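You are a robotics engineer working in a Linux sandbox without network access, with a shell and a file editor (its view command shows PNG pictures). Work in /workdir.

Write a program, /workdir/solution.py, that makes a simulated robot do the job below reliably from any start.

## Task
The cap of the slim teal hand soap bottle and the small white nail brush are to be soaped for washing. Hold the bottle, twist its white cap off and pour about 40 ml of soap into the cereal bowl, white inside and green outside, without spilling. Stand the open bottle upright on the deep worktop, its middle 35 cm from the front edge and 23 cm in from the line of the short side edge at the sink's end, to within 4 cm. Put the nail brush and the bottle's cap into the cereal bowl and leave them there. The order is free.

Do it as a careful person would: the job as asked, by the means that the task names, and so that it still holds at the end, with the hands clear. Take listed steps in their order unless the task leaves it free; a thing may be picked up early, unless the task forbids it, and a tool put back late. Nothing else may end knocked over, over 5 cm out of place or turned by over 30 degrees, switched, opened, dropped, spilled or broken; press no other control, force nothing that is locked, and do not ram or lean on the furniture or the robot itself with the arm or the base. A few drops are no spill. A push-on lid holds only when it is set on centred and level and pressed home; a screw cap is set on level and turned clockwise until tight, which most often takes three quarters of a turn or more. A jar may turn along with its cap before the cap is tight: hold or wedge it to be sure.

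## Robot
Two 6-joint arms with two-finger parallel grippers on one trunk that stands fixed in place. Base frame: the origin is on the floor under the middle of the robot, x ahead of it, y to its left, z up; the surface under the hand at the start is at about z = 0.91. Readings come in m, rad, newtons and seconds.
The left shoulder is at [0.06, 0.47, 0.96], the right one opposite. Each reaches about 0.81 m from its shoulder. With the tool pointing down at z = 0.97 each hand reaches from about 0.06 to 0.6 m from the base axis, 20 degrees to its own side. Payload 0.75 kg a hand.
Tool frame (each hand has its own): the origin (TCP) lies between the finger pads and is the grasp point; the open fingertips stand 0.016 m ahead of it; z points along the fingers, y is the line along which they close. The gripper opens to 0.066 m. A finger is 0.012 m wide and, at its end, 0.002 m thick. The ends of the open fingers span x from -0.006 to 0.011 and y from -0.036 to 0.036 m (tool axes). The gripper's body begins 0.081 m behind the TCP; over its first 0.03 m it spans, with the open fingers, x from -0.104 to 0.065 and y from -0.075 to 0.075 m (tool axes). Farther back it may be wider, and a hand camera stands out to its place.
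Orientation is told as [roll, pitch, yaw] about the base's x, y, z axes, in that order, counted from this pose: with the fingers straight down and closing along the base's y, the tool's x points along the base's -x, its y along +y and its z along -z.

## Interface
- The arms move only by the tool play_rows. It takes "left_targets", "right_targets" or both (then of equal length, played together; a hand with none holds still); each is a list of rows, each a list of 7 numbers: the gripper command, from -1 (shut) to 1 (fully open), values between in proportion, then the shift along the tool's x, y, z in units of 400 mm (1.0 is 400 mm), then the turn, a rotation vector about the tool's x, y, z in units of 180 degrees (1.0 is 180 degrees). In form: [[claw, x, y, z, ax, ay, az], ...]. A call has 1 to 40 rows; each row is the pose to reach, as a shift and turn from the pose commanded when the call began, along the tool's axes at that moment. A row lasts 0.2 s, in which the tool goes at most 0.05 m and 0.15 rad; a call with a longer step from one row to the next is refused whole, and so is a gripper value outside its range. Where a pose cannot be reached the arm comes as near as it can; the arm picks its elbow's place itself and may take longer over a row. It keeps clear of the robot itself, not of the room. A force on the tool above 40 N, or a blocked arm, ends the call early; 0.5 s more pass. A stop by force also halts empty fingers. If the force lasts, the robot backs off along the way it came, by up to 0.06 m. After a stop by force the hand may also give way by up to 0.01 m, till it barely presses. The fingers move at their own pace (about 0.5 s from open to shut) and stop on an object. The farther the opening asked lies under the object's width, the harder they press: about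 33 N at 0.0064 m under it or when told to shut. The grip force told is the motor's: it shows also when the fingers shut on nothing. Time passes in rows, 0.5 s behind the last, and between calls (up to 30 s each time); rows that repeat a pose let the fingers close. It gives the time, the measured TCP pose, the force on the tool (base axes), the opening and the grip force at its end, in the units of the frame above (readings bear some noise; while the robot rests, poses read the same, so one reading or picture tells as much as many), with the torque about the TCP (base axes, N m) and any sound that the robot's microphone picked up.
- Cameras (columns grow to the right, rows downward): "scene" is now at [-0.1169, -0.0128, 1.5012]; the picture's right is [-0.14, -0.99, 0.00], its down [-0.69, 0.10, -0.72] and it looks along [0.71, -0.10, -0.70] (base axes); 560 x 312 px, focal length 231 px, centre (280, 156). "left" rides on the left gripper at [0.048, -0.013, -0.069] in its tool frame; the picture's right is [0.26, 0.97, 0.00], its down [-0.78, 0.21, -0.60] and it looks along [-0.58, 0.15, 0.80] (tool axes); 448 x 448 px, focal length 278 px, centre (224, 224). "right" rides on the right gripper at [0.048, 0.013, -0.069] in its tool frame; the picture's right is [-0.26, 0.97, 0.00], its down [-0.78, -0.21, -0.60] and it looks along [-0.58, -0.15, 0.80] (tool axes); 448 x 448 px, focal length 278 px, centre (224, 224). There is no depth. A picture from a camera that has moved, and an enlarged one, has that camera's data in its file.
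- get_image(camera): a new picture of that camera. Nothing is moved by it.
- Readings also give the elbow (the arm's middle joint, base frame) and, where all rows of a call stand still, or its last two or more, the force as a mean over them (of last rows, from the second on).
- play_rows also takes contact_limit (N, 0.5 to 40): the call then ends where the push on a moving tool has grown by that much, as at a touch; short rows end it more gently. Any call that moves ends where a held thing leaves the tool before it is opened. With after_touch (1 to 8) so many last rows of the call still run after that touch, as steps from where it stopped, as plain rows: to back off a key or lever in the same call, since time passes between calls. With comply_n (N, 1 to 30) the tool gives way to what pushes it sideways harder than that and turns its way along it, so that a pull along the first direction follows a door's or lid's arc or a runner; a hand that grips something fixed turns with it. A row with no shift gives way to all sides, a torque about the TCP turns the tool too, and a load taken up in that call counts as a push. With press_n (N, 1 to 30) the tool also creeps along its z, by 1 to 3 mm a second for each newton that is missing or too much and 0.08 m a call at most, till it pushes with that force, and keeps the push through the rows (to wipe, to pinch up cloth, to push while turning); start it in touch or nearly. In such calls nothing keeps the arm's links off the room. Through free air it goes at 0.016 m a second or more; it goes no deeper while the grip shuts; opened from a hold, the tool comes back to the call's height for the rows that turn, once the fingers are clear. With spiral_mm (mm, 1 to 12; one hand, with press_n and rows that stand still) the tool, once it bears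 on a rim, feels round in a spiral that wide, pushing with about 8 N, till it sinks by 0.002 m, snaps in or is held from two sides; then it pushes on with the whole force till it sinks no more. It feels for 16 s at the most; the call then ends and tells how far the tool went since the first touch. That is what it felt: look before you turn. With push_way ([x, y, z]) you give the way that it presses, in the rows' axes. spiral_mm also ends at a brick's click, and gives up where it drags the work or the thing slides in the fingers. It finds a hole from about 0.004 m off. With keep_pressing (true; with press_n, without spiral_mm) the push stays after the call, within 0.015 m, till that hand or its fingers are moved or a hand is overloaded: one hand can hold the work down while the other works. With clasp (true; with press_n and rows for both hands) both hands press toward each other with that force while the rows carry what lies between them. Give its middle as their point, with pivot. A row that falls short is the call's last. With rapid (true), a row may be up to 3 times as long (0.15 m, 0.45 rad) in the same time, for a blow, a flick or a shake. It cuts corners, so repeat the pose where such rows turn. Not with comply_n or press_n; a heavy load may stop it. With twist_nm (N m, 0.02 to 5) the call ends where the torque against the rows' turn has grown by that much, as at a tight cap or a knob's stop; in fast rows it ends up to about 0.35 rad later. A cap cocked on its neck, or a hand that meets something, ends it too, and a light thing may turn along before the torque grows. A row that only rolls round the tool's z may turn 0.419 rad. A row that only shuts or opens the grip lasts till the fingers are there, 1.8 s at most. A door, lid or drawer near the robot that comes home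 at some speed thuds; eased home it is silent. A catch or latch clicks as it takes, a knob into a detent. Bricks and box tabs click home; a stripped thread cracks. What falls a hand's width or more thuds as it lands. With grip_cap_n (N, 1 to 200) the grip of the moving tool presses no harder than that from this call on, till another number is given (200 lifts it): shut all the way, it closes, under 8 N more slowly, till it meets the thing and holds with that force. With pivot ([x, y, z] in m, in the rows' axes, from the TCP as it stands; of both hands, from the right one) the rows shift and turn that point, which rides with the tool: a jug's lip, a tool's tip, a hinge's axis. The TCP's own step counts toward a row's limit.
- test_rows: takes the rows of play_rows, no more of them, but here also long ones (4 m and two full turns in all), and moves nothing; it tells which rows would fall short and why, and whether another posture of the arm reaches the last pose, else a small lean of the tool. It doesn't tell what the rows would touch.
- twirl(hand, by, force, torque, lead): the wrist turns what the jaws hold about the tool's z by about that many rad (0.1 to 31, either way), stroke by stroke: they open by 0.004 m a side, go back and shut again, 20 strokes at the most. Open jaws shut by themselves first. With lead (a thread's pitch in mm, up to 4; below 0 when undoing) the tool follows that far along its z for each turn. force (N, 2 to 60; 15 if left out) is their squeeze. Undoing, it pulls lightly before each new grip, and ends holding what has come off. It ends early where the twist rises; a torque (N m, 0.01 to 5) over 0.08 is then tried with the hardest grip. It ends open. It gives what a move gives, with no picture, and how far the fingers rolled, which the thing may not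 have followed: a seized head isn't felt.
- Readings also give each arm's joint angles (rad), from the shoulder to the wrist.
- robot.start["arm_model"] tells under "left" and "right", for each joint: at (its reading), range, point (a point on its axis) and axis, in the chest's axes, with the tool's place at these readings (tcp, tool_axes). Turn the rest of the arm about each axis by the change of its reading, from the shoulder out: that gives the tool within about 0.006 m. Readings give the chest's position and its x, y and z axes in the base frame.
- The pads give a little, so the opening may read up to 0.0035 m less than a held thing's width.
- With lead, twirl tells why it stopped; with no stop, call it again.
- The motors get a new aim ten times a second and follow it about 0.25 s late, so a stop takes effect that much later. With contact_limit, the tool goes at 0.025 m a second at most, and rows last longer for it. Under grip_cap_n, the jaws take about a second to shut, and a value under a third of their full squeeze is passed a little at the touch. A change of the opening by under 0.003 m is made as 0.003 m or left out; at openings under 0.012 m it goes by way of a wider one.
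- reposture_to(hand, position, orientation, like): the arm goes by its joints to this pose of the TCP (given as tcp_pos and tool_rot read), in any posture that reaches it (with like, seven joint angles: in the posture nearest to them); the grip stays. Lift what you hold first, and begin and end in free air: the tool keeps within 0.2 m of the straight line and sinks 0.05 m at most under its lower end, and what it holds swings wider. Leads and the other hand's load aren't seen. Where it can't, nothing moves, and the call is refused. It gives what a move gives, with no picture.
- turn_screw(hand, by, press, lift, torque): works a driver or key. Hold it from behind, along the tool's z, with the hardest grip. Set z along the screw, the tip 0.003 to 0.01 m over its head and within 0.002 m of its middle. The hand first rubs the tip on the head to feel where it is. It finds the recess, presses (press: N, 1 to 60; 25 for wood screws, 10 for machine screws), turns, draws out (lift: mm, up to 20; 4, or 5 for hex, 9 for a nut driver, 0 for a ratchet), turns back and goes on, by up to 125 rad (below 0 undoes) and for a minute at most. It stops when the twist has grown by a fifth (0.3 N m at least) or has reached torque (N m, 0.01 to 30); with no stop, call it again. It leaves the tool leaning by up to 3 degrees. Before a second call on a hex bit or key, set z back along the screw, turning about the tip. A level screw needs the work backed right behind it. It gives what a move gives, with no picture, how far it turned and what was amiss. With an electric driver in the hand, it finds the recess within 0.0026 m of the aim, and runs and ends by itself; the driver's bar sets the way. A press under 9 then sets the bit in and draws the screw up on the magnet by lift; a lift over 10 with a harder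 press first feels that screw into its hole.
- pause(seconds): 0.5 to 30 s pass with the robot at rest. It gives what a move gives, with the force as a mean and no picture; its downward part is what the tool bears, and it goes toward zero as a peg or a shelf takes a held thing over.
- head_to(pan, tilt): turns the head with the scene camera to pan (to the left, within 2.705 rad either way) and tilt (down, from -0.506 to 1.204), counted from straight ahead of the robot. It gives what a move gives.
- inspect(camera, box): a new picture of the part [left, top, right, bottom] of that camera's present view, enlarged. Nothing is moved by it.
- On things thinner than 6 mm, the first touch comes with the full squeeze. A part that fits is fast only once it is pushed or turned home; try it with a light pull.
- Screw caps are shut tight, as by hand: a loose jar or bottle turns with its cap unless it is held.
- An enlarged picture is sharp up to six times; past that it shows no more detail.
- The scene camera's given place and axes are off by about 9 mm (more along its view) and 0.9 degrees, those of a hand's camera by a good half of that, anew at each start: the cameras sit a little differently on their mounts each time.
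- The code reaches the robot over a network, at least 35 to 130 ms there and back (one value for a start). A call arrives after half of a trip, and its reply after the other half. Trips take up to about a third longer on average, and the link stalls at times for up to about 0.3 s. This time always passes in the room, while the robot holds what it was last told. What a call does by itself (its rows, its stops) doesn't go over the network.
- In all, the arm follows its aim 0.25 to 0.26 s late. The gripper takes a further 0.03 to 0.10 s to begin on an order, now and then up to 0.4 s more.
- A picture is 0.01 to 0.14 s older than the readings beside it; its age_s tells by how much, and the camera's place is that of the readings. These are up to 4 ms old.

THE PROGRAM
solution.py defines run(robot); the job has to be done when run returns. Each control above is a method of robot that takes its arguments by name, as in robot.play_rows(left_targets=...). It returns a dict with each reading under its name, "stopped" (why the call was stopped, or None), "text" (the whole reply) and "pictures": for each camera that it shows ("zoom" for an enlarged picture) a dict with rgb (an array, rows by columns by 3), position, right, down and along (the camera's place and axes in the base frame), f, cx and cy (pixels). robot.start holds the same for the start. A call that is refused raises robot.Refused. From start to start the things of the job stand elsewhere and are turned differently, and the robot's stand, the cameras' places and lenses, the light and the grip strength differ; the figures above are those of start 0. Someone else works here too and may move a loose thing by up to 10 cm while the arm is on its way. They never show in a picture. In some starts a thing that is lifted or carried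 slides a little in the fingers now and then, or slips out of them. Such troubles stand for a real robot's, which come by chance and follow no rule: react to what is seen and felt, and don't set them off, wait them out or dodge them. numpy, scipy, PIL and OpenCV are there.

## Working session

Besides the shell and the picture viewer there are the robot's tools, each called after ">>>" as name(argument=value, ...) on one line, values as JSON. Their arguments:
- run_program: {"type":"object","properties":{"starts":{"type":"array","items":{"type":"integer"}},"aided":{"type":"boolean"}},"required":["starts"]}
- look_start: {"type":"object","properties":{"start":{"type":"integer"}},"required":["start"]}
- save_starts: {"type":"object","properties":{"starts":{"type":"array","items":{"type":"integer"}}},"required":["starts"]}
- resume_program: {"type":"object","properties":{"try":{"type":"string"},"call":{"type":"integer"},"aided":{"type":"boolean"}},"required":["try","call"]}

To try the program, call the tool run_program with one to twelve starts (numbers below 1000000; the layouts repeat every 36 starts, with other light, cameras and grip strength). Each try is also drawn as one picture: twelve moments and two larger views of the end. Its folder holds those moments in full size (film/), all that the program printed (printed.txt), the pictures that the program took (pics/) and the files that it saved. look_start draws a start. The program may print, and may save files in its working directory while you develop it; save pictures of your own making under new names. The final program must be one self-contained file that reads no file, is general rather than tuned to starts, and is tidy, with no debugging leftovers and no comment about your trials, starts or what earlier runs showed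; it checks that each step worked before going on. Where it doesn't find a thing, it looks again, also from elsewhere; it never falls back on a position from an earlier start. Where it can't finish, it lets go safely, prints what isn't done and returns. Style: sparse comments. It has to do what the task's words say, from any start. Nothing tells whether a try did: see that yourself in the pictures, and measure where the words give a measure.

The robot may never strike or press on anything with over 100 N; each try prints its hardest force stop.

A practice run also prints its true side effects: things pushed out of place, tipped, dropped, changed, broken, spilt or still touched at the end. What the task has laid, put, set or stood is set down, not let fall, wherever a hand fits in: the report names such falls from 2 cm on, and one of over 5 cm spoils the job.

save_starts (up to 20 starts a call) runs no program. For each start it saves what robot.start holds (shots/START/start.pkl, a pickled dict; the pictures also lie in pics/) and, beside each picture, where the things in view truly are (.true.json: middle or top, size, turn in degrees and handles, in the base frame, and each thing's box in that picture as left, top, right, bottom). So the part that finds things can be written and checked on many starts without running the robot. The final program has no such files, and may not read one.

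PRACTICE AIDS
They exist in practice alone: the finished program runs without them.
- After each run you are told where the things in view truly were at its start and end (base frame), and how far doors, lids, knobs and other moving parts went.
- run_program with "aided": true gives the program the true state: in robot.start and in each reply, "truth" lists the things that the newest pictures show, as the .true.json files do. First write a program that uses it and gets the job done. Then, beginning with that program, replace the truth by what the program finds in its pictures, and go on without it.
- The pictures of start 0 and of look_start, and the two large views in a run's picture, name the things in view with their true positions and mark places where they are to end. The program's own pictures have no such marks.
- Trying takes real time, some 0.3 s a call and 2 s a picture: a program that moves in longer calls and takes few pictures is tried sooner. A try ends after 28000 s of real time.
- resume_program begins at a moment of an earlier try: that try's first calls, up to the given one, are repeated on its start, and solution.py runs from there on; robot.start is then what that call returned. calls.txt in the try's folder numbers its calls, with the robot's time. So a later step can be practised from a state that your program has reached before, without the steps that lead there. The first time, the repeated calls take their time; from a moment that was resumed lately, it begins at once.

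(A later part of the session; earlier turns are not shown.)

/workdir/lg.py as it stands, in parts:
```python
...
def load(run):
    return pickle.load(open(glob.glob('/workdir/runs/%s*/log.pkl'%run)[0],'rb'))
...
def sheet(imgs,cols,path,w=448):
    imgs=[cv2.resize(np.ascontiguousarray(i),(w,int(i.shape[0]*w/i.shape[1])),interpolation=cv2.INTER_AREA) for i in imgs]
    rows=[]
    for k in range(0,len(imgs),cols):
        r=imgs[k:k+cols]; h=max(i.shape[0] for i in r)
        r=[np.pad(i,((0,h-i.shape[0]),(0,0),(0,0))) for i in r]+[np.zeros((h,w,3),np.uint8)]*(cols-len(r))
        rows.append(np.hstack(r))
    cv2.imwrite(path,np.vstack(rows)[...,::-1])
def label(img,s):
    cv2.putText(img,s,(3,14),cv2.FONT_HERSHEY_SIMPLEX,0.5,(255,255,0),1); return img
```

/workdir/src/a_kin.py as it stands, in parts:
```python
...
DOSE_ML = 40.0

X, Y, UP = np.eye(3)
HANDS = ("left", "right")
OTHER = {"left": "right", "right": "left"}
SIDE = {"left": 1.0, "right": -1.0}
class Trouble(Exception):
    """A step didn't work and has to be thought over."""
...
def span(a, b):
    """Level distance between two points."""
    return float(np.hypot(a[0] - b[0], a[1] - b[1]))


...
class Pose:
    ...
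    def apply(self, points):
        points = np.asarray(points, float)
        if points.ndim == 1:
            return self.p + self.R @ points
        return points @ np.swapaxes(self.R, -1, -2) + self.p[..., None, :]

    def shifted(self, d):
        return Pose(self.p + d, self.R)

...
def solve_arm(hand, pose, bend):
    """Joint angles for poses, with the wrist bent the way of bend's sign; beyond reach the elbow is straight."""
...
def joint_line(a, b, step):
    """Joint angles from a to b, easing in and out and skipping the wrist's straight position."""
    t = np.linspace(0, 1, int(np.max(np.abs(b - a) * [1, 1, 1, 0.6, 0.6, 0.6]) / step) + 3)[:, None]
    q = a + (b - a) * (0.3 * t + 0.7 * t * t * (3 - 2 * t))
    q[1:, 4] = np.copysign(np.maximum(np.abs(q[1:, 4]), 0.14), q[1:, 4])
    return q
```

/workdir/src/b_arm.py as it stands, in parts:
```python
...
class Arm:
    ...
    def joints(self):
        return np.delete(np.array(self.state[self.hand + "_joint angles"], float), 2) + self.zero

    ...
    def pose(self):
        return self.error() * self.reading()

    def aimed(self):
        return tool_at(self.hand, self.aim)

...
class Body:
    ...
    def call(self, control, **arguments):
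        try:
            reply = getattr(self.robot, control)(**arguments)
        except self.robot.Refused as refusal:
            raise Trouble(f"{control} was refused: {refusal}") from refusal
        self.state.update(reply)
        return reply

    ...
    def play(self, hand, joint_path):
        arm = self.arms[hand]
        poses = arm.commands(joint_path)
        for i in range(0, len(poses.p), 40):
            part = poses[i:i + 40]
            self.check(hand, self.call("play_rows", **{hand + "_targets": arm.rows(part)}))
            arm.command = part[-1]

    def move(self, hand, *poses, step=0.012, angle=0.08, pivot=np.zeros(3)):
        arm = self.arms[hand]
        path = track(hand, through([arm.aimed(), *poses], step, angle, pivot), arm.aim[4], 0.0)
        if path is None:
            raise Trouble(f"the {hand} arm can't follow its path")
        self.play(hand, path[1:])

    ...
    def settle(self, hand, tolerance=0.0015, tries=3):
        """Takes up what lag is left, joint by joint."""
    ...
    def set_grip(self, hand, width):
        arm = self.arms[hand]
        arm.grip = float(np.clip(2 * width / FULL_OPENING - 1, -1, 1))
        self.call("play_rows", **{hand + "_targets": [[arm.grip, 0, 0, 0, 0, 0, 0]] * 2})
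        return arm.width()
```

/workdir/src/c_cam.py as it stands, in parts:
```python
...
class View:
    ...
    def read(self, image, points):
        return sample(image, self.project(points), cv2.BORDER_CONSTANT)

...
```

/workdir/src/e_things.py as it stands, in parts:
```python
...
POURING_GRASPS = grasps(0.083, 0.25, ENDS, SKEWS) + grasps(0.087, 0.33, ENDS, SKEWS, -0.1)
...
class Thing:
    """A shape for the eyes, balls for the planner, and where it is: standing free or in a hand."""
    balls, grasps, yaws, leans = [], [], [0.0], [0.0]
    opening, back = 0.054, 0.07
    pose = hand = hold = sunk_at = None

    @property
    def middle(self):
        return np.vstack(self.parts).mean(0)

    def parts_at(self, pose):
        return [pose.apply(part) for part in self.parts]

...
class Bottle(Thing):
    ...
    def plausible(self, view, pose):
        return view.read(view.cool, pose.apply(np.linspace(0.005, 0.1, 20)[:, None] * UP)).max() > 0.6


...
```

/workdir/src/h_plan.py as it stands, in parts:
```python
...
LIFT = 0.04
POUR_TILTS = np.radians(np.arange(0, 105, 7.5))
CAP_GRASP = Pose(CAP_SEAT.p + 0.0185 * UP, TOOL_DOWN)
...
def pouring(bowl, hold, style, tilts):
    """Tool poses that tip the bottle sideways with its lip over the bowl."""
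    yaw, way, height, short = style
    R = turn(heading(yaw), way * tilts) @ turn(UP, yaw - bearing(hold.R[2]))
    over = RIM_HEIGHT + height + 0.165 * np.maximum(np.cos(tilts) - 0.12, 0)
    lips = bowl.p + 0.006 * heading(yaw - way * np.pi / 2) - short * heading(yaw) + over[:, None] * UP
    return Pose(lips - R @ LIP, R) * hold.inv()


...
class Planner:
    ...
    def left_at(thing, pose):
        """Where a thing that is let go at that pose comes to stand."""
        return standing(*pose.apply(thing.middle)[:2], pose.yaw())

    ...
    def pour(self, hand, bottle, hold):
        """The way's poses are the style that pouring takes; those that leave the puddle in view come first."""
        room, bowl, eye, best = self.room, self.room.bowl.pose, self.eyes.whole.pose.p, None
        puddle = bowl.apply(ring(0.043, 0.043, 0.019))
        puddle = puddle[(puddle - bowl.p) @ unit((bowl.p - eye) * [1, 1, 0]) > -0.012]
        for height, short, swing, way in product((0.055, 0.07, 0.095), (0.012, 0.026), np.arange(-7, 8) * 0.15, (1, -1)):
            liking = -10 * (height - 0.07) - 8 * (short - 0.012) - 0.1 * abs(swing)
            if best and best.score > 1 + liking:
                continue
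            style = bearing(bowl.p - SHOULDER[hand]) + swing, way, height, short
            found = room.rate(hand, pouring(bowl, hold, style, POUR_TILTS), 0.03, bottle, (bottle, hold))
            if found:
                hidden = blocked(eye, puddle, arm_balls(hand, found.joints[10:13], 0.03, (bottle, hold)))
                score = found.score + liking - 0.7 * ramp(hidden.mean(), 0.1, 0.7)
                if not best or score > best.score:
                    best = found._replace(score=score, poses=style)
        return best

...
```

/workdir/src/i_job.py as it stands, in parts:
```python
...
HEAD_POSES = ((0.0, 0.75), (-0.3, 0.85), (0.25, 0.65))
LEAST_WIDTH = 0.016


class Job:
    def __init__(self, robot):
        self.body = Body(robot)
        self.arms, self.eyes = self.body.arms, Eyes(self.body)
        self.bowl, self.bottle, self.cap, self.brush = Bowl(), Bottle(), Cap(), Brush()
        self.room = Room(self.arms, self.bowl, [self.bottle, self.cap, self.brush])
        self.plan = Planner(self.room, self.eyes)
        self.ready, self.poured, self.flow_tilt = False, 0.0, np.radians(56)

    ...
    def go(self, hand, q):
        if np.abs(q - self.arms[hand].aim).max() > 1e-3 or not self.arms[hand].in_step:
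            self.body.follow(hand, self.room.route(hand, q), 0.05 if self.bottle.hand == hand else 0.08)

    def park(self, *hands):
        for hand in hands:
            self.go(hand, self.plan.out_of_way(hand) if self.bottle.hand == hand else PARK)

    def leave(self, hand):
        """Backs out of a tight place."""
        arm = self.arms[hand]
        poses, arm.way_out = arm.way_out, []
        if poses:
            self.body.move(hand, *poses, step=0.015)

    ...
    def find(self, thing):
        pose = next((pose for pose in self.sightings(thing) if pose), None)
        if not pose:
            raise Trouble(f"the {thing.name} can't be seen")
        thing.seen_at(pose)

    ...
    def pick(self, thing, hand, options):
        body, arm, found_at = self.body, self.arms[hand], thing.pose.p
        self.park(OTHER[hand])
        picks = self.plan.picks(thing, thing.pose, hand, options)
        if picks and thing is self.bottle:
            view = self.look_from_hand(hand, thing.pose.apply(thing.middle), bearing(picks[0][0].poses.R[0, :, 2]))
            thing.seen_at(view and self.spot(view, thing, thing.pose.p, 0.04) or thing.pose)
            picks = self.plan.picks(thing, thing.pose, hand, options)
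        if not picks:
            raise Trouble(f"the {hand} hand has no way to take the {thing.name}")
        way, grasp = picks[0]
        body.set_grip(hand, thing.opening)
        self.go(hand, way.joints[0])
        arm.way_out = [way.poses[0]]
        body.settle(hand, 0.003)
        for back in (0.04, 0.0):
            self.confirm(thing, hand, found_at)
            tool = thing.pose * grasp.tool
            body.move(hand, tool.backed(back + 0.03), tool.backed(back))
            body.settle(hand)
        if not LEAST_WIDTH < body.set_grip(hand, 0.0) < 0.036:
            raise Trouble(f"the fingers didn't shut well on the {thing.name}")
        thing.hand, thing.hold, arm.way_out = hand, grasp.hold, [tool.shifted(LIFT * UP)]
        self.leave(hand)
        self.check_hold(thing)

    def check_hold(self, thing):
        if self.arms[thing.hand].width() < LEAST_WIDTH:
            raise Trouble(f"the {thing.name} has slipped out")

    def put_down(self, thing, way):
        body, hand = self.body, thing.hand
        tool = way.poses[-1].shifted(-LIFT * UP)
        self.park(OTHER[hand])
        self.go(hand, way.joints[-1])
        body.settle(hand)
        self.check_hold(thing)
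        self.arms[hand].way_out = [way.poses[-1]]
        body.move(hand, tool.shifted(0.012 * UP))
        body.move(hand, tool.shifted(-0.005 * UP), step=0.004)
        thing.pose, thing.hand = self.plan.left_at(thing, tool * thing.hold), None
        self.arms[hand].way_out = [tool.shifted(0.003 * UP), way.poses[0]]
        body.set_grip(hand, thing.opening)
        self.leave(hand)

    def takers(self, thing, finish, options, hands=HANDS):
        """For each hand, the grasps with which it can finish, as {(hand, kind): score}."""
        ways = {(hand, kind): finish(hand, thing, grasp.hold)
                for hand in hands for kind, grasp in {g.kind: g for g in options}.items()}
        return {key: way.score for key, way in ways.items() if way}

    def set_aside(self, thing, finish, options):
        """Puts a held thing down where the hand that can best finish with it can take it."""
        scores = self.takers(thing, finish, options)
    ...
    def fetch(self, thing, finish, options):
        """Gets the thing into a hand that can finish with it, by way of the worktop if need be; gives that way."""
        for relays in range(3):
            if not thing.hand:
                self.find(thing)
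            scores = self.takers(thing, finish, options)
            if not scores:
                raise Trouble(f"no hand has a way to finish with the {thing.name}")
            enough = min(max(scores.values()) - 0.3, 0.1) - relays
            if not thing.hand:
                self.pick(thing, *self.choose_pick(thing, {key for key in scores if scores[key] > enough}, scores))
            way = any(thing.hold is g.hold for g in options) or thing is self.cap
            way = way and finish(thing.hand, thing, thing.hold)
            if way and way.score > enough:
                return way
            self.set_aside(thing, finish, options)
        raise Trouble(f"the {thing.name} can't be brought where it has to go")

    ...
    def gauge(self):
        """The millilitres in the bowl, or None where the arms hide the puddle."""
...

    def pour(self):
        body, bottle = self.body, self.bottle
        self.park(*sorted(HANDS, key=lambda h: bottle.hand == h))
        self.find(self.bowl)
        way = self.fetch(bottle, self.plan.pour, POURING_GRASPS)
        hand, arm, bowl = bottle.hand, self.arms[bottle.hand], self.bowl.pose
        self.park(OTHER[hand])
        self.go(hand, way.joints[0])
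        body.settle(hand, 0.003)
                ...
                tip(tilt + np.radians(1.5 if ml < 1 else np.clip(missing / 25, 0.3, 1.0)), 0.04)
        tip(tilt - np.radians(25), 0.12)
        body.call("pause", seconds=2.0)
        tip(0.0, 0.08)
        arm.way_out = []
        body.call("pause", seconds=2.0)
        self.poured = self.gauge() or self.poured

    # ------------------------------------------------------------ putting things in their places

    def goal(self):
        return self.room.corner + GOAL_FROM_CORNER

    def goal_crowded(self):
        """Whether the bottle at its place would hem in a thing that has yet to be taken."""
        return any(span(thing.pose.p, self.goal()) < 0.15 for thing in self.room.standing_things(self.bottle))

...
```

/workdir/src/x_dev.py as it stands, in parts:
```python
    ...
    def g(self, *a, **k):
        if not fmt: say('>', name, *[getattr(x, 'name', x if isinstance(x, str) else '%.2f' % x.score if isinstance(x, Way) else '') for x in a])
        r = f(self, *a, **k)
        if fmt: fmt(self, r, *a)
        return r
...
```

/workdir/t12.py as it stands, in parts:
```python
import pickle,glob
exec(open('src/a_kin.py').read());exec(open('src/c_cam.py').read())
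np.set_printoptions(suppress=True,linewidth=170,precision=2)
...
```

View /workdir/runs/021_start0/film.png

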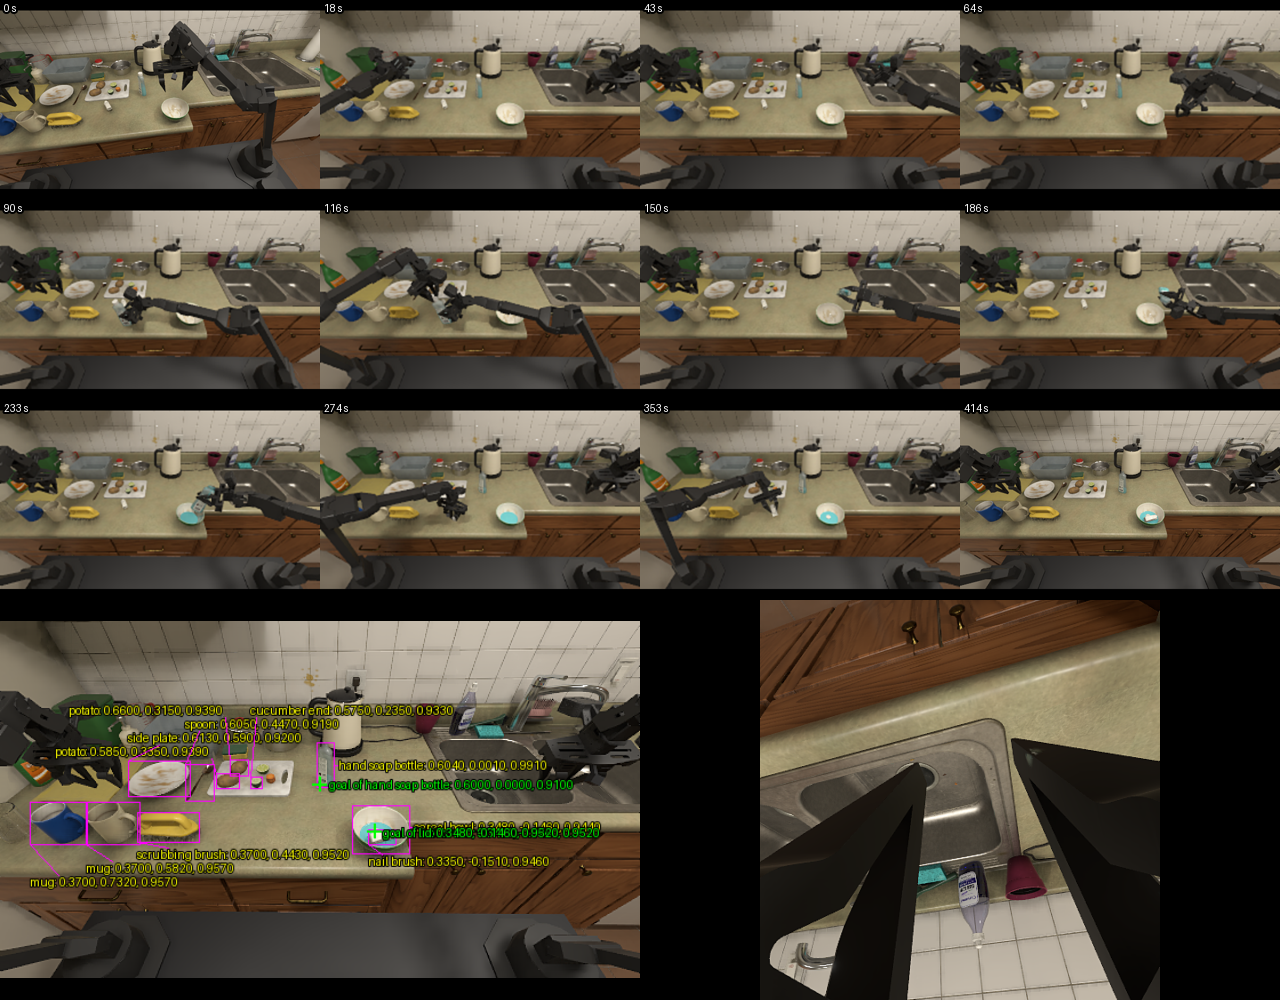

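```bash
cd /workdir; grep -n "gauge\|held\|pour" runs/021_start14/printed.txt | cut -c1-120 | head -70; echo; grep -n "gauge\|held\|pour" runs/021_start7/printed.txt | cut -c1-120 | head -70; cat t24.py; cat t19.py
```

```text
20:[ 69  94.5]    held bottle off (tool axes) [ 0. -2. -1.] tilt true/own 34 35 w 0.0284
26:[ 94 130.7] > pour
27:[ 97 142.3]    held bottle off (tool axes) [-0.  2. -1.] tilt true/own 1 0 w 0.0284
28:[ 97 142.3]    held cap off (tool axes) [ 2. -0. -1.] tilt true/own 17 17 w 0.0253
30:[104 155.1]    gauge 0.0 tilt 56.3 rim 1.00
31:[107 157.2]    gauge 0.0 tilt 57.6 rim 1.00
32:[110 159.4]    held bottle off (tool axes) [-3.  0. -0.] tilt true/own 60 59 w 0.0284
33:[110 159.4]    gauge 0.0 tilt 59.0 rim 1.00
34:[113 161.6]    gauge 0.0 tilt 60.6 rim 1.00
35:[116 163.7]    gauge 0.0 tilt 62.1 rim 1.00
36:[119 165.8]    gauge 0.0 tilt 63.4 rim 1.00
37:[122 167.8]    gauge 0.0 tilt 65.2 rim 1.00
38:[125 169.9]    gauge 0.0 tilt 66.6 rim 1.00
39:[128 172.0]    gauge 0.0 tilt 68.3 rim 1.00
40:[131 174.0]    gauge 0.0 tilt 69.7 rim 1.00
41:[134 176.1]    gauge 0.0 tilt 70.9 rim 1.00
42:[137 178.2]    gauge 0.0 tilt 72.3 rim 1.00
43:[140 180.2]    gauge 0.0 tilt 74.1 rim 1.00
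44:[143 182.3]    gauge 0.0 tilt 75.7 rim 1.00
45:[146 184.4]    gauge 0.0 tilt 77.0 rim 0.97
46:[149 186.4]    gauge 0.0 tilt 78.5 rim 0.95
47:[152 188.5]    gauge 0.1 tilt 80.0 rim 0.94
48:[155 190.6]    gauge 3.8 tilt 81.5 rim 0.93
49:[158 192.7]    gauge 8.6 tilt 82.6 rim 0.92
50:[161 194.7]    gauge 12.6 tilt 83.5 rim 0.91
51:[164 196.8]    gauge 15.1 tilt 84.8 rim 0.92
52:[167 198.8]    gauge 23.8 tilt 85.7 rim 0.92
53:[169 200.2]    gauge 25.5 tilt 85.7 rim 0.92
54:[171 201.5]    gauge 25.5 tilt 85.7 rim 0.92
55:[174 203.5]    gauge 25.5 tilt 85.9 rim 0.92
56:[177 205.6]    gauge 25.6 tilt 86.7 rim 0.92
57:[180 207.7]    gauge 25.6 tilt 87.1 rim 0.92
58:[183 209.7]    gauge 25.6 tilt 87.9 rim 0.92
59:[186 211.8]    gauge 25.7 tilt 88.4 rim 0.92
60:[189 213.9]    gauge 25.6 tilt 89.0 rim 0.92
61:[192 215.9]    gauge 25.6 tilt 89.7 rim 0.92
62:[195 218.0]    gauge 25.6 tilt 90.1 rim 0.92
63:[198 220.4]    gauge 25.3 tilt 91.0 rim 0.92
64:[201 222.4]    gauge 12.5 tilt 91.5 rim 0.92
65:[204 224.5]    gauge 74.4 tilt 92.4 rim 0.92
66:[209 235.0]    held bottle off (tool axes) [-2. -3. -0.] tilt true/own 0 0 w 0.0282
67:[209 235.0]    gauge 75.1 tilt 0.4 rim 0.82
75:[222 248.8]    held bottle off (tool axes) [ 0.  2. -2.] tilt true/own 1 0 w 0.0282
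100:[281 353.6]    held nail brush off (tool axes) [ 4. -3. -2.] tilt true/own 28 29 w 0.0268
116:[311 396.4] END poured 75.12406158447266 goal [0.655 0.047 0.91 ] {'hand soap bottle': ([0.654, 0.048, 0.991], 0), '

18:[ 70  95.5]    held bottle off (tool axes) [-5. -7. -4.] tilt true/own 34 34 w 0.0289
24:[ 91 128.6] > pour
25:[ 94 140.2]    held bottle off (tool axes) [ -4.  -1. -10.] tilt true/own 2 1 w 0.0286
26:[ 94 140.2]    held cap off (tool axes) [12. -1. -4.] tilt true/own 21 17 w 0.025
28:[101 153.2]    held bottle off (tool axes) [-12.  -4.  -4.] tilt true/own 55 56 w 0.0286
29:[101 153.2]    gauge 0.0 tilt 56.4 rim 0.93
30:[104 155.4]    gauge 0.0 tilt 57.4 rim 0.93
31:[107 157.5]    gauge 0.0 tilt 59.1 rim 0.94
32:[110 159.6]    gauge 0.0 tilt 60.8 rim 0.94
33:[113 161.7]    gauge 0.0 tilt 62.1 rim 0.95
34:[116 163.9]    gauge 0.0 tilt 63.6 rim 0.94
35:[119 166.0]    gauge 0.0 tilt 65.3 rim 0.94
36:[122 168.1]    gauge 0.0 tilt 66.5 rim 0.94
37:[125 170.2]    gauge 0.0 tilt 68.1 rim 0.93
38:[128 172.3]    gauge 0.0 tilt 69.7 rim 0.94
39:[131 174.4]    gauge 0.0 tilt 71.1 rim 0.93
40:[134 176.5]    gauge 0.0 tilt 72.5 rim 0.94
41:[137 178.6]    gauge 0.0 tilt 74.2 rim 0.94
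42:[140 180.7]    gauge 0.0 tilt 75.6 rim 0.94
43:[143 182.8]    gauge 0.0 tilt 77.1 rim 0.94
44:[146 184.9]    held bottle off (tool axes) [-13.  -1.  -4.] tilt true/own 78 79 w 0.0286
45:[146 184.9]    gauge 0.0 tilt 78.8 rim 0.93
46:[149 187.0]    gauge 0.0 tilt 80.2 rim 0.92
47:[152 189.1]    gauge 0.0 tilt 81.7 rim 0.88
48:[155 191.2]    gauge 1.4 tilt 83.0 rim 0.89
49:[158 193.3]    gauge 5.2 tilt 84.1 rim 0.90
50:[161 195.4]    gauge 10.1 tilt 84.9 rim 0.90
51:[163 196.8]    gauge 10.9 tilt 84.9 rim 0.90
52:[166 198.9]    gauge 12.1 tilt 85.9 rim 0.90
53:[169 201.0]    gauge 12.2 tilt 87.0 rim 0.90
54:[172 203.1]    gauge 12.3 tilt 88.0 rim 0.92
55:[175 205.2]    gauge 12.4 tilt 88.9 rim 0.91
56:[178 207.3]    gauge 12.4 tilt 90.4 rim 0.91
57:[181 209.5]    gauge 12.4 tilt 91.3 rim 0.91
58:[184 211.6]    gauge 12.3 tilt 92.3 rim 0.92
59:[187 213.7]    gauge 12.3 tilt 93.3 rim 0.92
60:[190 215.8]    gauge 12.3 tilt 94.4 rim 0.93
61:[193 217.9]    gauge 12.3 tilt 95.3 rim 0.93
62:[196 220.0]    gauge 12.3 tilt 96.4 rim 0.93
63:[199 222.1]    gauge 12.3 tilt 97.2 rim 0.91
64:[202 224.3]    gauge 12.2 tilt 98.4 rim 0.92
65:[207 234.9]    held bottle off (tool axes) [-7. -7. -2.] tilt true/own 3 1 w 0.0281
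66:[207 234.9]    gauge 12.4 tilt 0.8 rim 0.76
67:[207 234.9] > pour
68:[211 242.1]    held bottle off (tool axes) [ -4.  -1. -10.] tilt true/own 2 0 w 0.0281
70:[219 259.8]    held bottle off (tool axes) [-14.   1.  -4.] tilt true/own 95 96 w 0.0281
71:[219 259.8]    gauge 12.3 tilt 95.9 rim 0.93
72:[222 261.9]    gauge 12.3 tilt 96.8 rim 0.94
73:[225 264.0]    gauge 12.2 tilt 98.0 rim 0.91
74:[230 274.5]    held bottle off (tool axes) [-7. -7. -3.] tilt true/own 2 1 w 0.0281
75:[230 274.5]    gauge 12.5 tilt 0.5 rim 0.77
76:[230 274.5] > pour
77:[234 281.7]    held bottle off (tool axes) [ -6.  -1. -10.] tilt true/own 1 0 w 0.0281
79:[242 299.3]    held bottle off (tool axes) [-13.   1.  -5.] tilt true/own 95 96 w 0.0281
80:[242 299.3]    gauge 12.2 tilt 96.4 rim 0.96
81:[245 301.4]    gauge 12.3 tilt 97.2 rim 0.95
82:[248 303.5]    gauge 12.3 tilt 98.5 rim 0.93
83:[253 313.9]    held bottle off (tool axes) [-7. -7. -2.] tilt true/own 2 1 w 0.0281
84:[253 313.9]    gauge 12.4 tilt 0.9 rim 0.76
85:[253 313.9] > pour
86:[257 321.3]    held bottle off (tool axes) [-6. -1. -9.] tilt true/own 1 0 w 0.0281
88:[265 338.8]    held bottle off (tool axes) [-14.   1.  -4.] tilt true/own 95 96 w 0.0281
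89:[265 338.8]    gauge 12.2 tilt 96.0 rim 0.94
90:[268 340.9]    gauge 12.3 tilt 97.2 rim 0.93
91:[271 343.0]    gauge 12.3 tilt 98.3 rim 0.93
92:[276 353.4]    held bottle off (tool axes) [-8. -8. -2.] tilt true/own 2 1 w 0.0281
93:[276 353.4]    gauge 12.4 tilt 0.9 rim 0.78
94:[276 353.4] > pour
95:[280 360.6]    held bottle off (tool axes) [ -6.  -1. -10.] tilt true/own 1 0 w 0.0281
97:[288 378.0]    held bottle off (tool axes) [-14.   1.  -5.] tilt true/own 95 96 w 0.0281
from lg import *
out=[]
for run in sys.argv[1:]:
    s=''
    for e in load(run):
        if e['kind'] in('rim',) and not e['close'] and 140<e['n']<212:
            v=view_of(e); B=Pose(*e['fit']); ml=soap_in_bowl(v,B,np.zeros(v.red.shape,bool))
            s+='%d:%s '%(e['n'],ml and round(ml,1)); last=e,v,B,ml
    print(run,s)
    e=[e for e in load(run) if e['kind']=='spot' and e['thing']=='bowl' and e['n']>=last[0]['n']][0]; v=view_of(e); B=Pose(*e['fit'])
    ml=soap_in_bowl(v,B,np.zeros(v.red.shape,bool)); print('later',e['n'],ml)
    e,v,B,ml=last
    img=cv2.resize(e['rgb'],None,fx=3,fy=3,interpolation=cv2.INTER_CUBIC)
    for m,c in ((ml,(255,0,0)),(40,(0,0,255))):
        r,z=np.interp(m,WALL_ML,WALL_RADIUS),np.interp(m,WALL_ML,WALL_HEIGHT)
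        for uv in v.project(B.apply(np.vstack([ring(r,r,z,n=48),RIM]))): cv2.circle(img,tuple(np.int32((uv+.5)*3)),2,c,-1)
    out.append(img[50:850,400:1350])
sheet(out,3,'v/a.png',620)
import pickle,glob,time,json,sys,dev
for f in ('a_kin','b_arm','c_cam','d_cal','e_things','f_find','g_room','h_plan'): exec(open(f'src/{f}.py').read())
np.set_printoptions(suppress=True,linewidth=190,precision=2)
L=pickle.load(open('layouts.pkl','rb'))
def mk(d):
    v=View.__new__(View); v.__dict__.update(d); v.pose=Pose(*v.pose); v.close=False; return v
D={int(r.split('start')[1]):{k:mk(d) for k,d in V.items()} for r,T,V in pickle.load(open('sc.pkl','rb'))}
class FA:
    aim=PARK
    def __init__(s,h): s.h=h
    def width(s): return .066
    def opening(s): return .066
    def aimed(s): return tool_at(s.h,s.aim)
def setup(i):
    bowl,bottle,cap,brush=Bowl(),Bottle(),Cap(),Brush()
    room=Room({h:FA(h) for h in HANDS},bowl,[bottle,cap,brush])
    def put(l):
        bowl.pose=standing(*l['bowl']); bottle.pose=standing(*l['bottle'],np.radians(l['byaw'])); brush.pose=standing(*l['brush'],np.radians(l['nyaw']))
    j=i if i in D else 0
    put(L[j]); v=D[j]['scene']; v.grade(worktop_tint(v)); room.chart(v,np.r_[L[j]['corner'],TABLE]); room.corner=np.r_[L[i]['corner'],TABLE]; put(L[i])
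    class E: whole=v
    return room,Planner(room,E),bowl,bottle,cap,brush
if __name__=='__main__':
  ims=[]
  for i in (0,3,14,21,26,13):
    room,P,bowl,bottle,cap,brush=setup(i)
    im=np.zeros(room.bare.shape+(3,),np.uint8); im[room.bare==0]=80
    for (top,d),c in zip(room.layers,((0,255,0),(0,255,255),(0,0,255))): im[d==0]=c
    ims.append(im[::-1,::-1])
  cv2.imwrite('v/a.png',cv2.resize(np.vstack([np.hstack(ims[:3]),np.hstack(ims[3:])]),None,fx=1.5,fy=1.5))
  f=lambda w:'%.2f'%w.score if w else ' -- '
  for i in range(36):
    room,P,bowl,bottle,cap,brush=setup(i); t0=time.time(); s='%2d'%i
    hold=POURING_GRASPS[0].hold
    for h in HANDS:
        pk=P.picks(bottle,bottle.pose,h,POURING_GRASPS); pk2=P.picks(bottle,bottle.pose,h,LIFTING_GRASPS); pb=P.picks(brush,brush.pose,h,brush.grasps)
        keep=bottle.pose; bottle.pose=None
        po=P.pour(h,bottle,hold); un=P.uncap(h,bottle,hold); go=P.to_goal(h,bottle,hold)
        ib=[P.into_bowl(h,brush,g.hold) for g in brush.grasps[::12]]; ib=max([w for w in ib if w],key=lambda w:w.score,default=None)
        ic=P.into_bowl(h,cap,CAP_GRASP.inv()*CAP_SEAT)
        bottle.pose=keep
        s+=f' | {h[0]} pick {f(pk and pk[0][0])} any {f(pk2 and pk2[0][0])} unc {f(un)} pour {f(po)} {np.array(po.poses[2:])*1000 if po else "         "} goal {f(go)} br {f(pb and pb[0][0])} in {f(ib)} cap {f(ic)}'
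    print(s,'%.1fs'%(time.time()-t0))
```

```bash
cd /workdir; python3 t24.py 021_start0 021_start14 021_start7; grep -n "play_rows\|pause" runs/021_start14/calls.txt | sed -n '75,130p' | cut -c1-150
```

```text
021_start0 143:0.0 146:0.0 149:0.0 152:0.0 155:0.0 158:0.0 161:1.0 164:6.2 167:10.0 169:10.0 172:10.0 175:10.0 178:10.0 181:10.0 184:10.0 187:18.6 189:36.8 194:54.2 
later 195 54.596439361572266
021_start14 143:1.2 146:1.2 149:1.2 152:1.4 155:4.8 158:9.1 161:10.0 164:15.7 167:26.1 169:27.8 171:27.9 174:28.0 177:28.0 180:28.0 183:28.0 186:28.0 189:27.9 192:27.9 195:28.1 198:27.3 201:71.8 204:98.1 209:94.9 
later 210 94.22235870361328
021_start7 143:1.1 146:1.1 149:0.1 152:1.1 155:2.6 158:6.1 161:10.8 163:10.0 166:11.4 169:19.0 172:26.9 175:39.7 178:48.4 181:58.1 184:71.5 187:77.0 190:92.0 193:97.4 196:99.9 199:99.9 202:99.9 207:98.5 
later 211 98.93655395507812
120:120 166.6 s play_rows
121:121 167.8 s pause
123:123 168.7 s play_rows
124:124 169.9 s pause
126:126 170.7 s play_rows
127:127 172.0 s pause
129:129 172.8 s play_rows
130:130 174.0 s pause
132:132 174.8 s play_rows
133:133 176.1 s pause
135:135 176.9 s play_rows
136:136 178.2 s pause
138:138 179.0 s play_rows
139:139 180.2 s pause
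141:141 181.1 s play_rows
142:142 182.3 s pause
144:144 183.1 s play_rows
145:145 184.4 s pause
147:147 185.2 s play_rows
148:148 186.4 s pause
150:150 187.3 s play_rows
151:151 188.5 s pause
153:153 189.3 s play_rows
154:154 190.6 s pause
156:156 191.4 s play_rows
157:157 192.7 s pause
159:159 193.5 s play_rows
160:160 194.7 s pause
162:162 195.5 s play_rows
163:163 196.8 s pause
165:165 197.6 s play_rows
166:166 198.8 s pause
168:168 200.2 s pause
170:170 201.5 s pause
172:172 202.3 s play_rows
173:173 203.5 s pause
175:175 204.4 s play_rows
176:176 205.6 s pause
178:178 206.4 s play_rows
179:179 207.7 s pause
181:181 208.5 s play_rows
182:182 209.7 s pause
184:184 210.6 s play_rows
185:185 211.8 s pause
187:187 212.6 s play_rows
188:188 213.9 s pause
190:190 214.7 s play_rows
191:191 215.9 s pause
193:193 216.8 s play_rows
194:194 218.0 s pause
196:196 219.1 s play_rows
197:197 220.4 s pause
199:199 221.2 s play_rows
200:200 222.4 s pause
202:202 223.2 s play_rows
203:203 224.5 s pause
```

View /workdir/v/a.png

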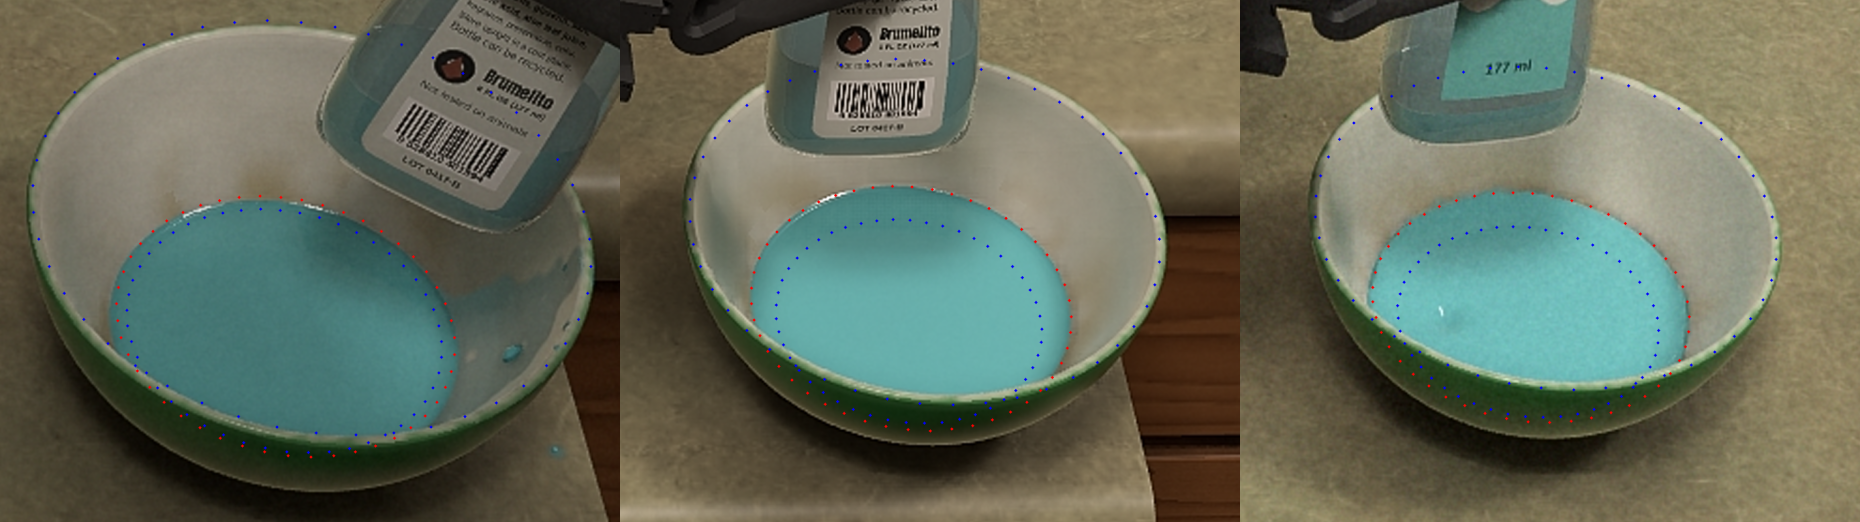

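```bash
cd /workdir; cat > t26.py <<'E'
from lg import *
out=[]
for run,ns in (('021_start0',(98,134,164,187)),('021_start14',(104,140,164,204)),('021_start7',(101,140,163,181))):
    L=load(run)
    for n in ns:
        e=min((e for e in L if e['kind']=='rim'),key=lambda e:abs(e['n']-n))
        out.append(label(e['rgb'].copy(),'%s %d'%(run,e['n'])))
sheet(out,4,'v/a.png',480)
E
python3 t26.py; ls runs/0{15,16,17,18,19,20}*/pics | head -120 | tr '\n' ' '
```

```text
runs/015_start0/pics: 000_left.json 000_left.png 000_right.json 000_right.png 000_scene.json 000_scene.png 007_scene.json 007_scene.png 008_zoom.json 008_zoom.png 009_zoom.json 009_zoom.png 010_zoom.json 010_zoom.png 011_zoom.json 011_zoom.png 012_zoom.json 012_zoom.png 013_zoom.json 013_zoom.png 014_left.json 014_left.png 017_left.json 017_left.png 019_left.json 019_left.png 022_left.json 022_left.png 024_left.json 024_left.png 027_right.json 027_right.png 029_right.json 029_right.png 032_right.json 032_right.png 034_right.json 034_right.png 037_right.json 037_right.png 041_left.json 041_left.png 045_right.json 045_right.png 046_zoom.json 046_zoom.png 047_zoom.json 047_zoom.png 049_right.json 049_right.png 054_right.json 054_right.png 055_zoom.json 055_zoom.png 059_right.json 059_right.png 060_zoom.json 060_zoom.png 076_left.json 076_left.png 079_left.json 079_left.png 102_zoom.json 102_zoom.png 103_zoom.json 103_zoom.png 104_zoom.json 104_zoom.png 105_zoom.json 105_zoom.png 106_zoom.json 106_zoom.png 109_zoom.json 109_zoom.png 110_zoom.json 110_zoom.png 111_zoom.json 111_zoom.png 112_zoom.json 112_zoom.png 115_zoom.json 115_zoom.png 116_zoom.json 116_zoom.png 117_zoom.json 117_zoom.png 120_zoom.json 120_zoom.png 121_zoom.json 121_zoom.png 122_zoom.json 122_zoom.png 123_zoom.json 123_zoom.png 126_zoom.json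 126_zoom.png 127_zoom.json 127_zoom.png 128_zoom.json 128_zoom.png 131_zoom.json 131_zoom.png 132_zoom.json 132_zoom.png 133_zoom.json 133_zoom.png 134_zoom.json 134_zoom.png 137_zoom.json 137_zoom.png 138_zoom.json 138_zoom.png 139_zoom.json 139_zoom.png 142_zoom.json 142_zoom.png 143_zoom.json 143_zoom.png 144_zoom.json 
```

View /workdir/v/a.png

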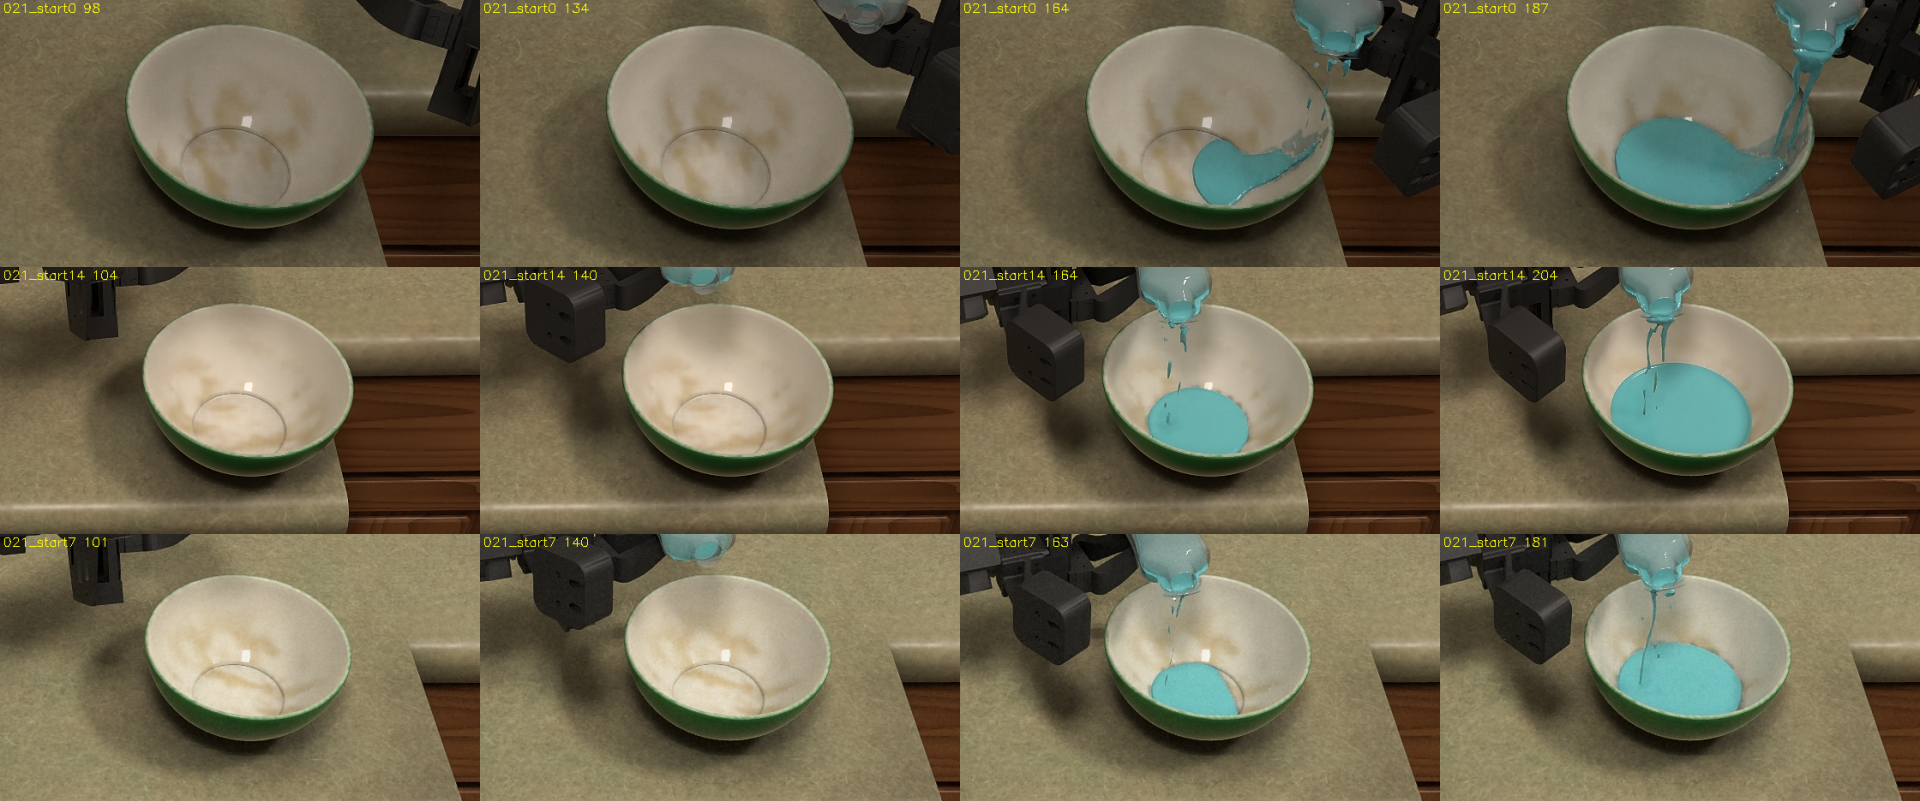

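```bash
cd /workdir; python3 - <<'E'
import re
def sub(f,a,b,n=1):
    s=open('src/'+f).read(); assert s.count(a)>=1,(f,a); open('src/'+f,'w').write(s.replace(a,b) if n==0 else s.replace(a,b,n))
sub('a_kin.py','np.abs(q[1:, 4]), 0.14)','np.abs(q[1:, 4]), 0.18)')
sub('h_plan.py','lips = bowl.p + 0.006 * heading','lips = bowl.p + 0.012 * heading')
sub('h_plan.py','''product((0.055, 0.07, 0.095), (0.012, 0.026), np.arange(-7, 8) * 0.15, (1, -1)):
            liking = -10 * (height - 0.07) - 8 * (short - 0.012) - 0.1 * abs(swing)''',
'''product((0.055, 0.07, 0.09), (0.0, 0.012, 0.024), np.arange(-7, 8) * 0.15, (1, -1)):
            liking = -8 * (height - 0.07) - 14 * (short - 0.012) - 0.1 * abs(swing)''')
sub('e_things.py','pose = hand = hold = sunk_at = None','pose = hand = hold = held_by = sunk_at = None')
sub('e_things.py','''        return view.read(view.cool, pose.apply(np.linspace(0.005, 0.1, 20)[:, None] * UP)).max() > 0.6''',
'''        return not self.capped or view.read(view.cool, pose.apply(np.linspace(0.005, 0.1, 20)[:, None] * UP)).max() > 0.6''')
s=open('src/i_job.py').read()
a=s.index('    def pour(self):'); b=s.index('    # ------------------------------------------------------------ putting things in their places')
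s=s[:a]+'''    def watch(self, spout):
        """The millilitres in the bowl while the bottle hangs over it."""
        self.check_hold(self.bottle)
        ml = self.gauge()
        if ml is None or span(self.bowl.pose.p, spout.bowl.p) > 0.02:
            raise Trouble("the puddle can't be watched")
        return ml

    def trickle(self, spout):
        """Tips on until the dose is on its way or the soap hangs at the lip; gives the tilt up to which it ran."""
        ran_at, levels = spout.tilt, [self.poured] * 2
        while spout.tilt < POUR_TILTS[-1]:
            ml = self.watch(spout)
            if ml > self.poured + 0.5 or ml < 2:
                self.poured, ran_at = ml, spout.tilt
            falling = 0.6 * max(ml - levels[-2], 0)
            if ml + falling > DOSE_ML - 1.5 or spout.tilt > ran_at + 1.6 * DEGREE:
                break
            levels.append(ml)
            spout.tip(spout.tilt + DEGREE * (1.5 if ml < 0.5 else np.clip((DOSE_ML - ml) / 40, 0.3, 0.8)))
        return ran_at

    def pour(self):
        body, bottle = self.body, self.bottle
        self.park(*sorted(HANDS, key=lambda h: bottle.hand == h))
        self.find(self.bowl)
        way = self.fetch(bottle, self.plan.pour, POURING_GRASPS)
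        self.park(OTHER[bottle.hand])
        self.go(bottle.hand, way.joints[0])
        spout = Spout(body, bottle, self.bowl.pose, way.poses)
        spout.tip(45 * DEGREE, 0.08)
        body.settle(bottle.hand, 0.003)
        self.poured = self.watch(spout)
        for _ in range(6):
            if self.poured > DOSE_ML - 3:
                break
            spout.tip(self.flow_tilt - 4 * DEGREE, 0.06)
            spout.tip(self.flow_tilt, 0.02)
            ran_at = self.trickle(spout)
            spout.tip(spout.tilt - 16 * DEGREE, 0.1)
            body.call("pause", seconds=2.0)
            before, self.poured = self.poured, self.watch(spout)
            ahead = (DOSE_ML - self.poured) / ML_PER_DEGREE - (0.7 if ran_at > self.flow_tilt else 0.0)
            self.flow_tilt = min(ran_at + np.clip(ahead, 0.0, 1.0) * DEGREE, POUR_TILTS[-1])
        spout.tip(0.0, 0.08)
        body.call("pause", seconds=1.5)
        if self.poured < DOSE_ML - 5:
            raise Trouble("too little soap comes out")

'''+s[b:]
s=s.replace('before, self.poured = self.poured, self.watch(spout)','self.poured = self.watch(spout)')
s=s.replace('''LEAST_WIDTH = 0.016

''','''LEAST_WIDTH = 0.014
ML_PER_DEGREE = 10.0


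class Spout:
    """Tips the held bottle with its lip over the bowl."""

    def __init__(self, body, bottle, bowl, style):
        self.body, self.bottle, self.bowl, self.style = body, bottle, bowl, style
        self.tilt = 0.0

    def poses(self, tilts):
        return pouring(self.bowl, self.bottle.hold, self.style, tilts)

    def tip(self, tilt, step=0.04):
        hand, arm = self.bottle.hand, self.body.arms[self.bottle.hand]
        tilts = np.linspace(self.tilt, tilt, int(abs(tilt - self.tilt) / step) + 2)[1:]
        back = self.poses(np.linspace(tilt, 0, 8))
        self.tilt, arm.way_out = tilt, [back[k] for k in range(1, 8) if tilt > 0]
        self.body.play(hand, solve_arm(hand, self.poses(tilts), arm.aim[4]))

''')
s=s.replace('False, 0.0, np.radians(56)','False, 0.0, 60 * DEGREE')
s=s.replace('''        thing.hand, thing.hold, arm.way_out = hand, grasp.hold, [tool.shifted(LIFT * UP)]''',
'''        thing.hand, thing.hold, thing.held_by = hand, grasp.hold, grasp.kind
        arm.way_out = [tool.shifted(LIFT * UP)]''')
s=s.replace('way = any(thing.hold is g.hold for g in options) or thing is self.cap','way = any(thing.held_by == g.kind for g in options) or thing is self.cap')
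s=s.replace('body.set_grip(hand, 0.0) < 0.036','body.set_grip(hand, 0.0) < 0.04')
a=s.index('    def put_down(self'); b=s.index('    def takers(')
s=s[:a]+'''    def put_down(self, thing, way):
        """Lowers a thing till the worktop holds the arm back, and lets go."""
        body, hand, arm = self.body, thing.hand, self.arms[thing.hand]
        tool = way.poses[-1].shifted(-LIFT * UP)
        self.park(OTHER[hand])
        self.go(hand, way.joints[-1])
        self.check_hold(thing)
        arm.way_out = [way.poses[-1]]
        body.move(hand, tool.shifted(0.028 * UP))
        body.settle(hand)
        for depth in (0.006, 0.013, 0.02, 0.027):
            body.move(hand, tool.shifted(-depth * UP), step=0.004)
            lag = (arm.pose().p - arm.aimed().p)[2]
            if lag > 0.004:
                break
        self.check_hold(thing)
        thing.pose, thing.hand = self.plan.left_at(thing, tool * thing.hold), None
        arm.way_out = [tool.shifted(0.003 * UP), way.poses[0]]
        body.move(hand, tool.shifted(min(lag - depth - 0.005, 0.0) * UP))
        body.set_grip(hand, thing.opening)
        self.leave(hand)

'''+s[b:]
open('src/i_job.py','w').write(s)
sub('a_kin.py','X, Y, UP = np.eye(3)\n','X, Y, UP = np.eye(3)\nDEGREE = np.pi / 180\n')
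sub('h_plan.py','POUR_TILTS = np.radians(np.arange(0, 105, 7.5))','POUR_TILTS = np.arange(0, 105, 7.5) * DEGREE')
E
grep -n "def put_down" -A26 src/i_job.py | tail -8
```

```text
246-        body.set_grip(hand, thing.opening)
247-        self.leave(hand)
248-
249-    def takers(self, thing, finish, options, hands=HANDS):
250-        """For each hand, the grasps with which it can finish, as {(hand, kind): score}."""
251-        ways = {(hand, kind): finish(hand, thing, grasp.hold)
252-                for hand in hands for kind, grasp in {g.kind: g for g in options}.items()}
253-        return {key: way.score for key, way in ways.items() if way}
```

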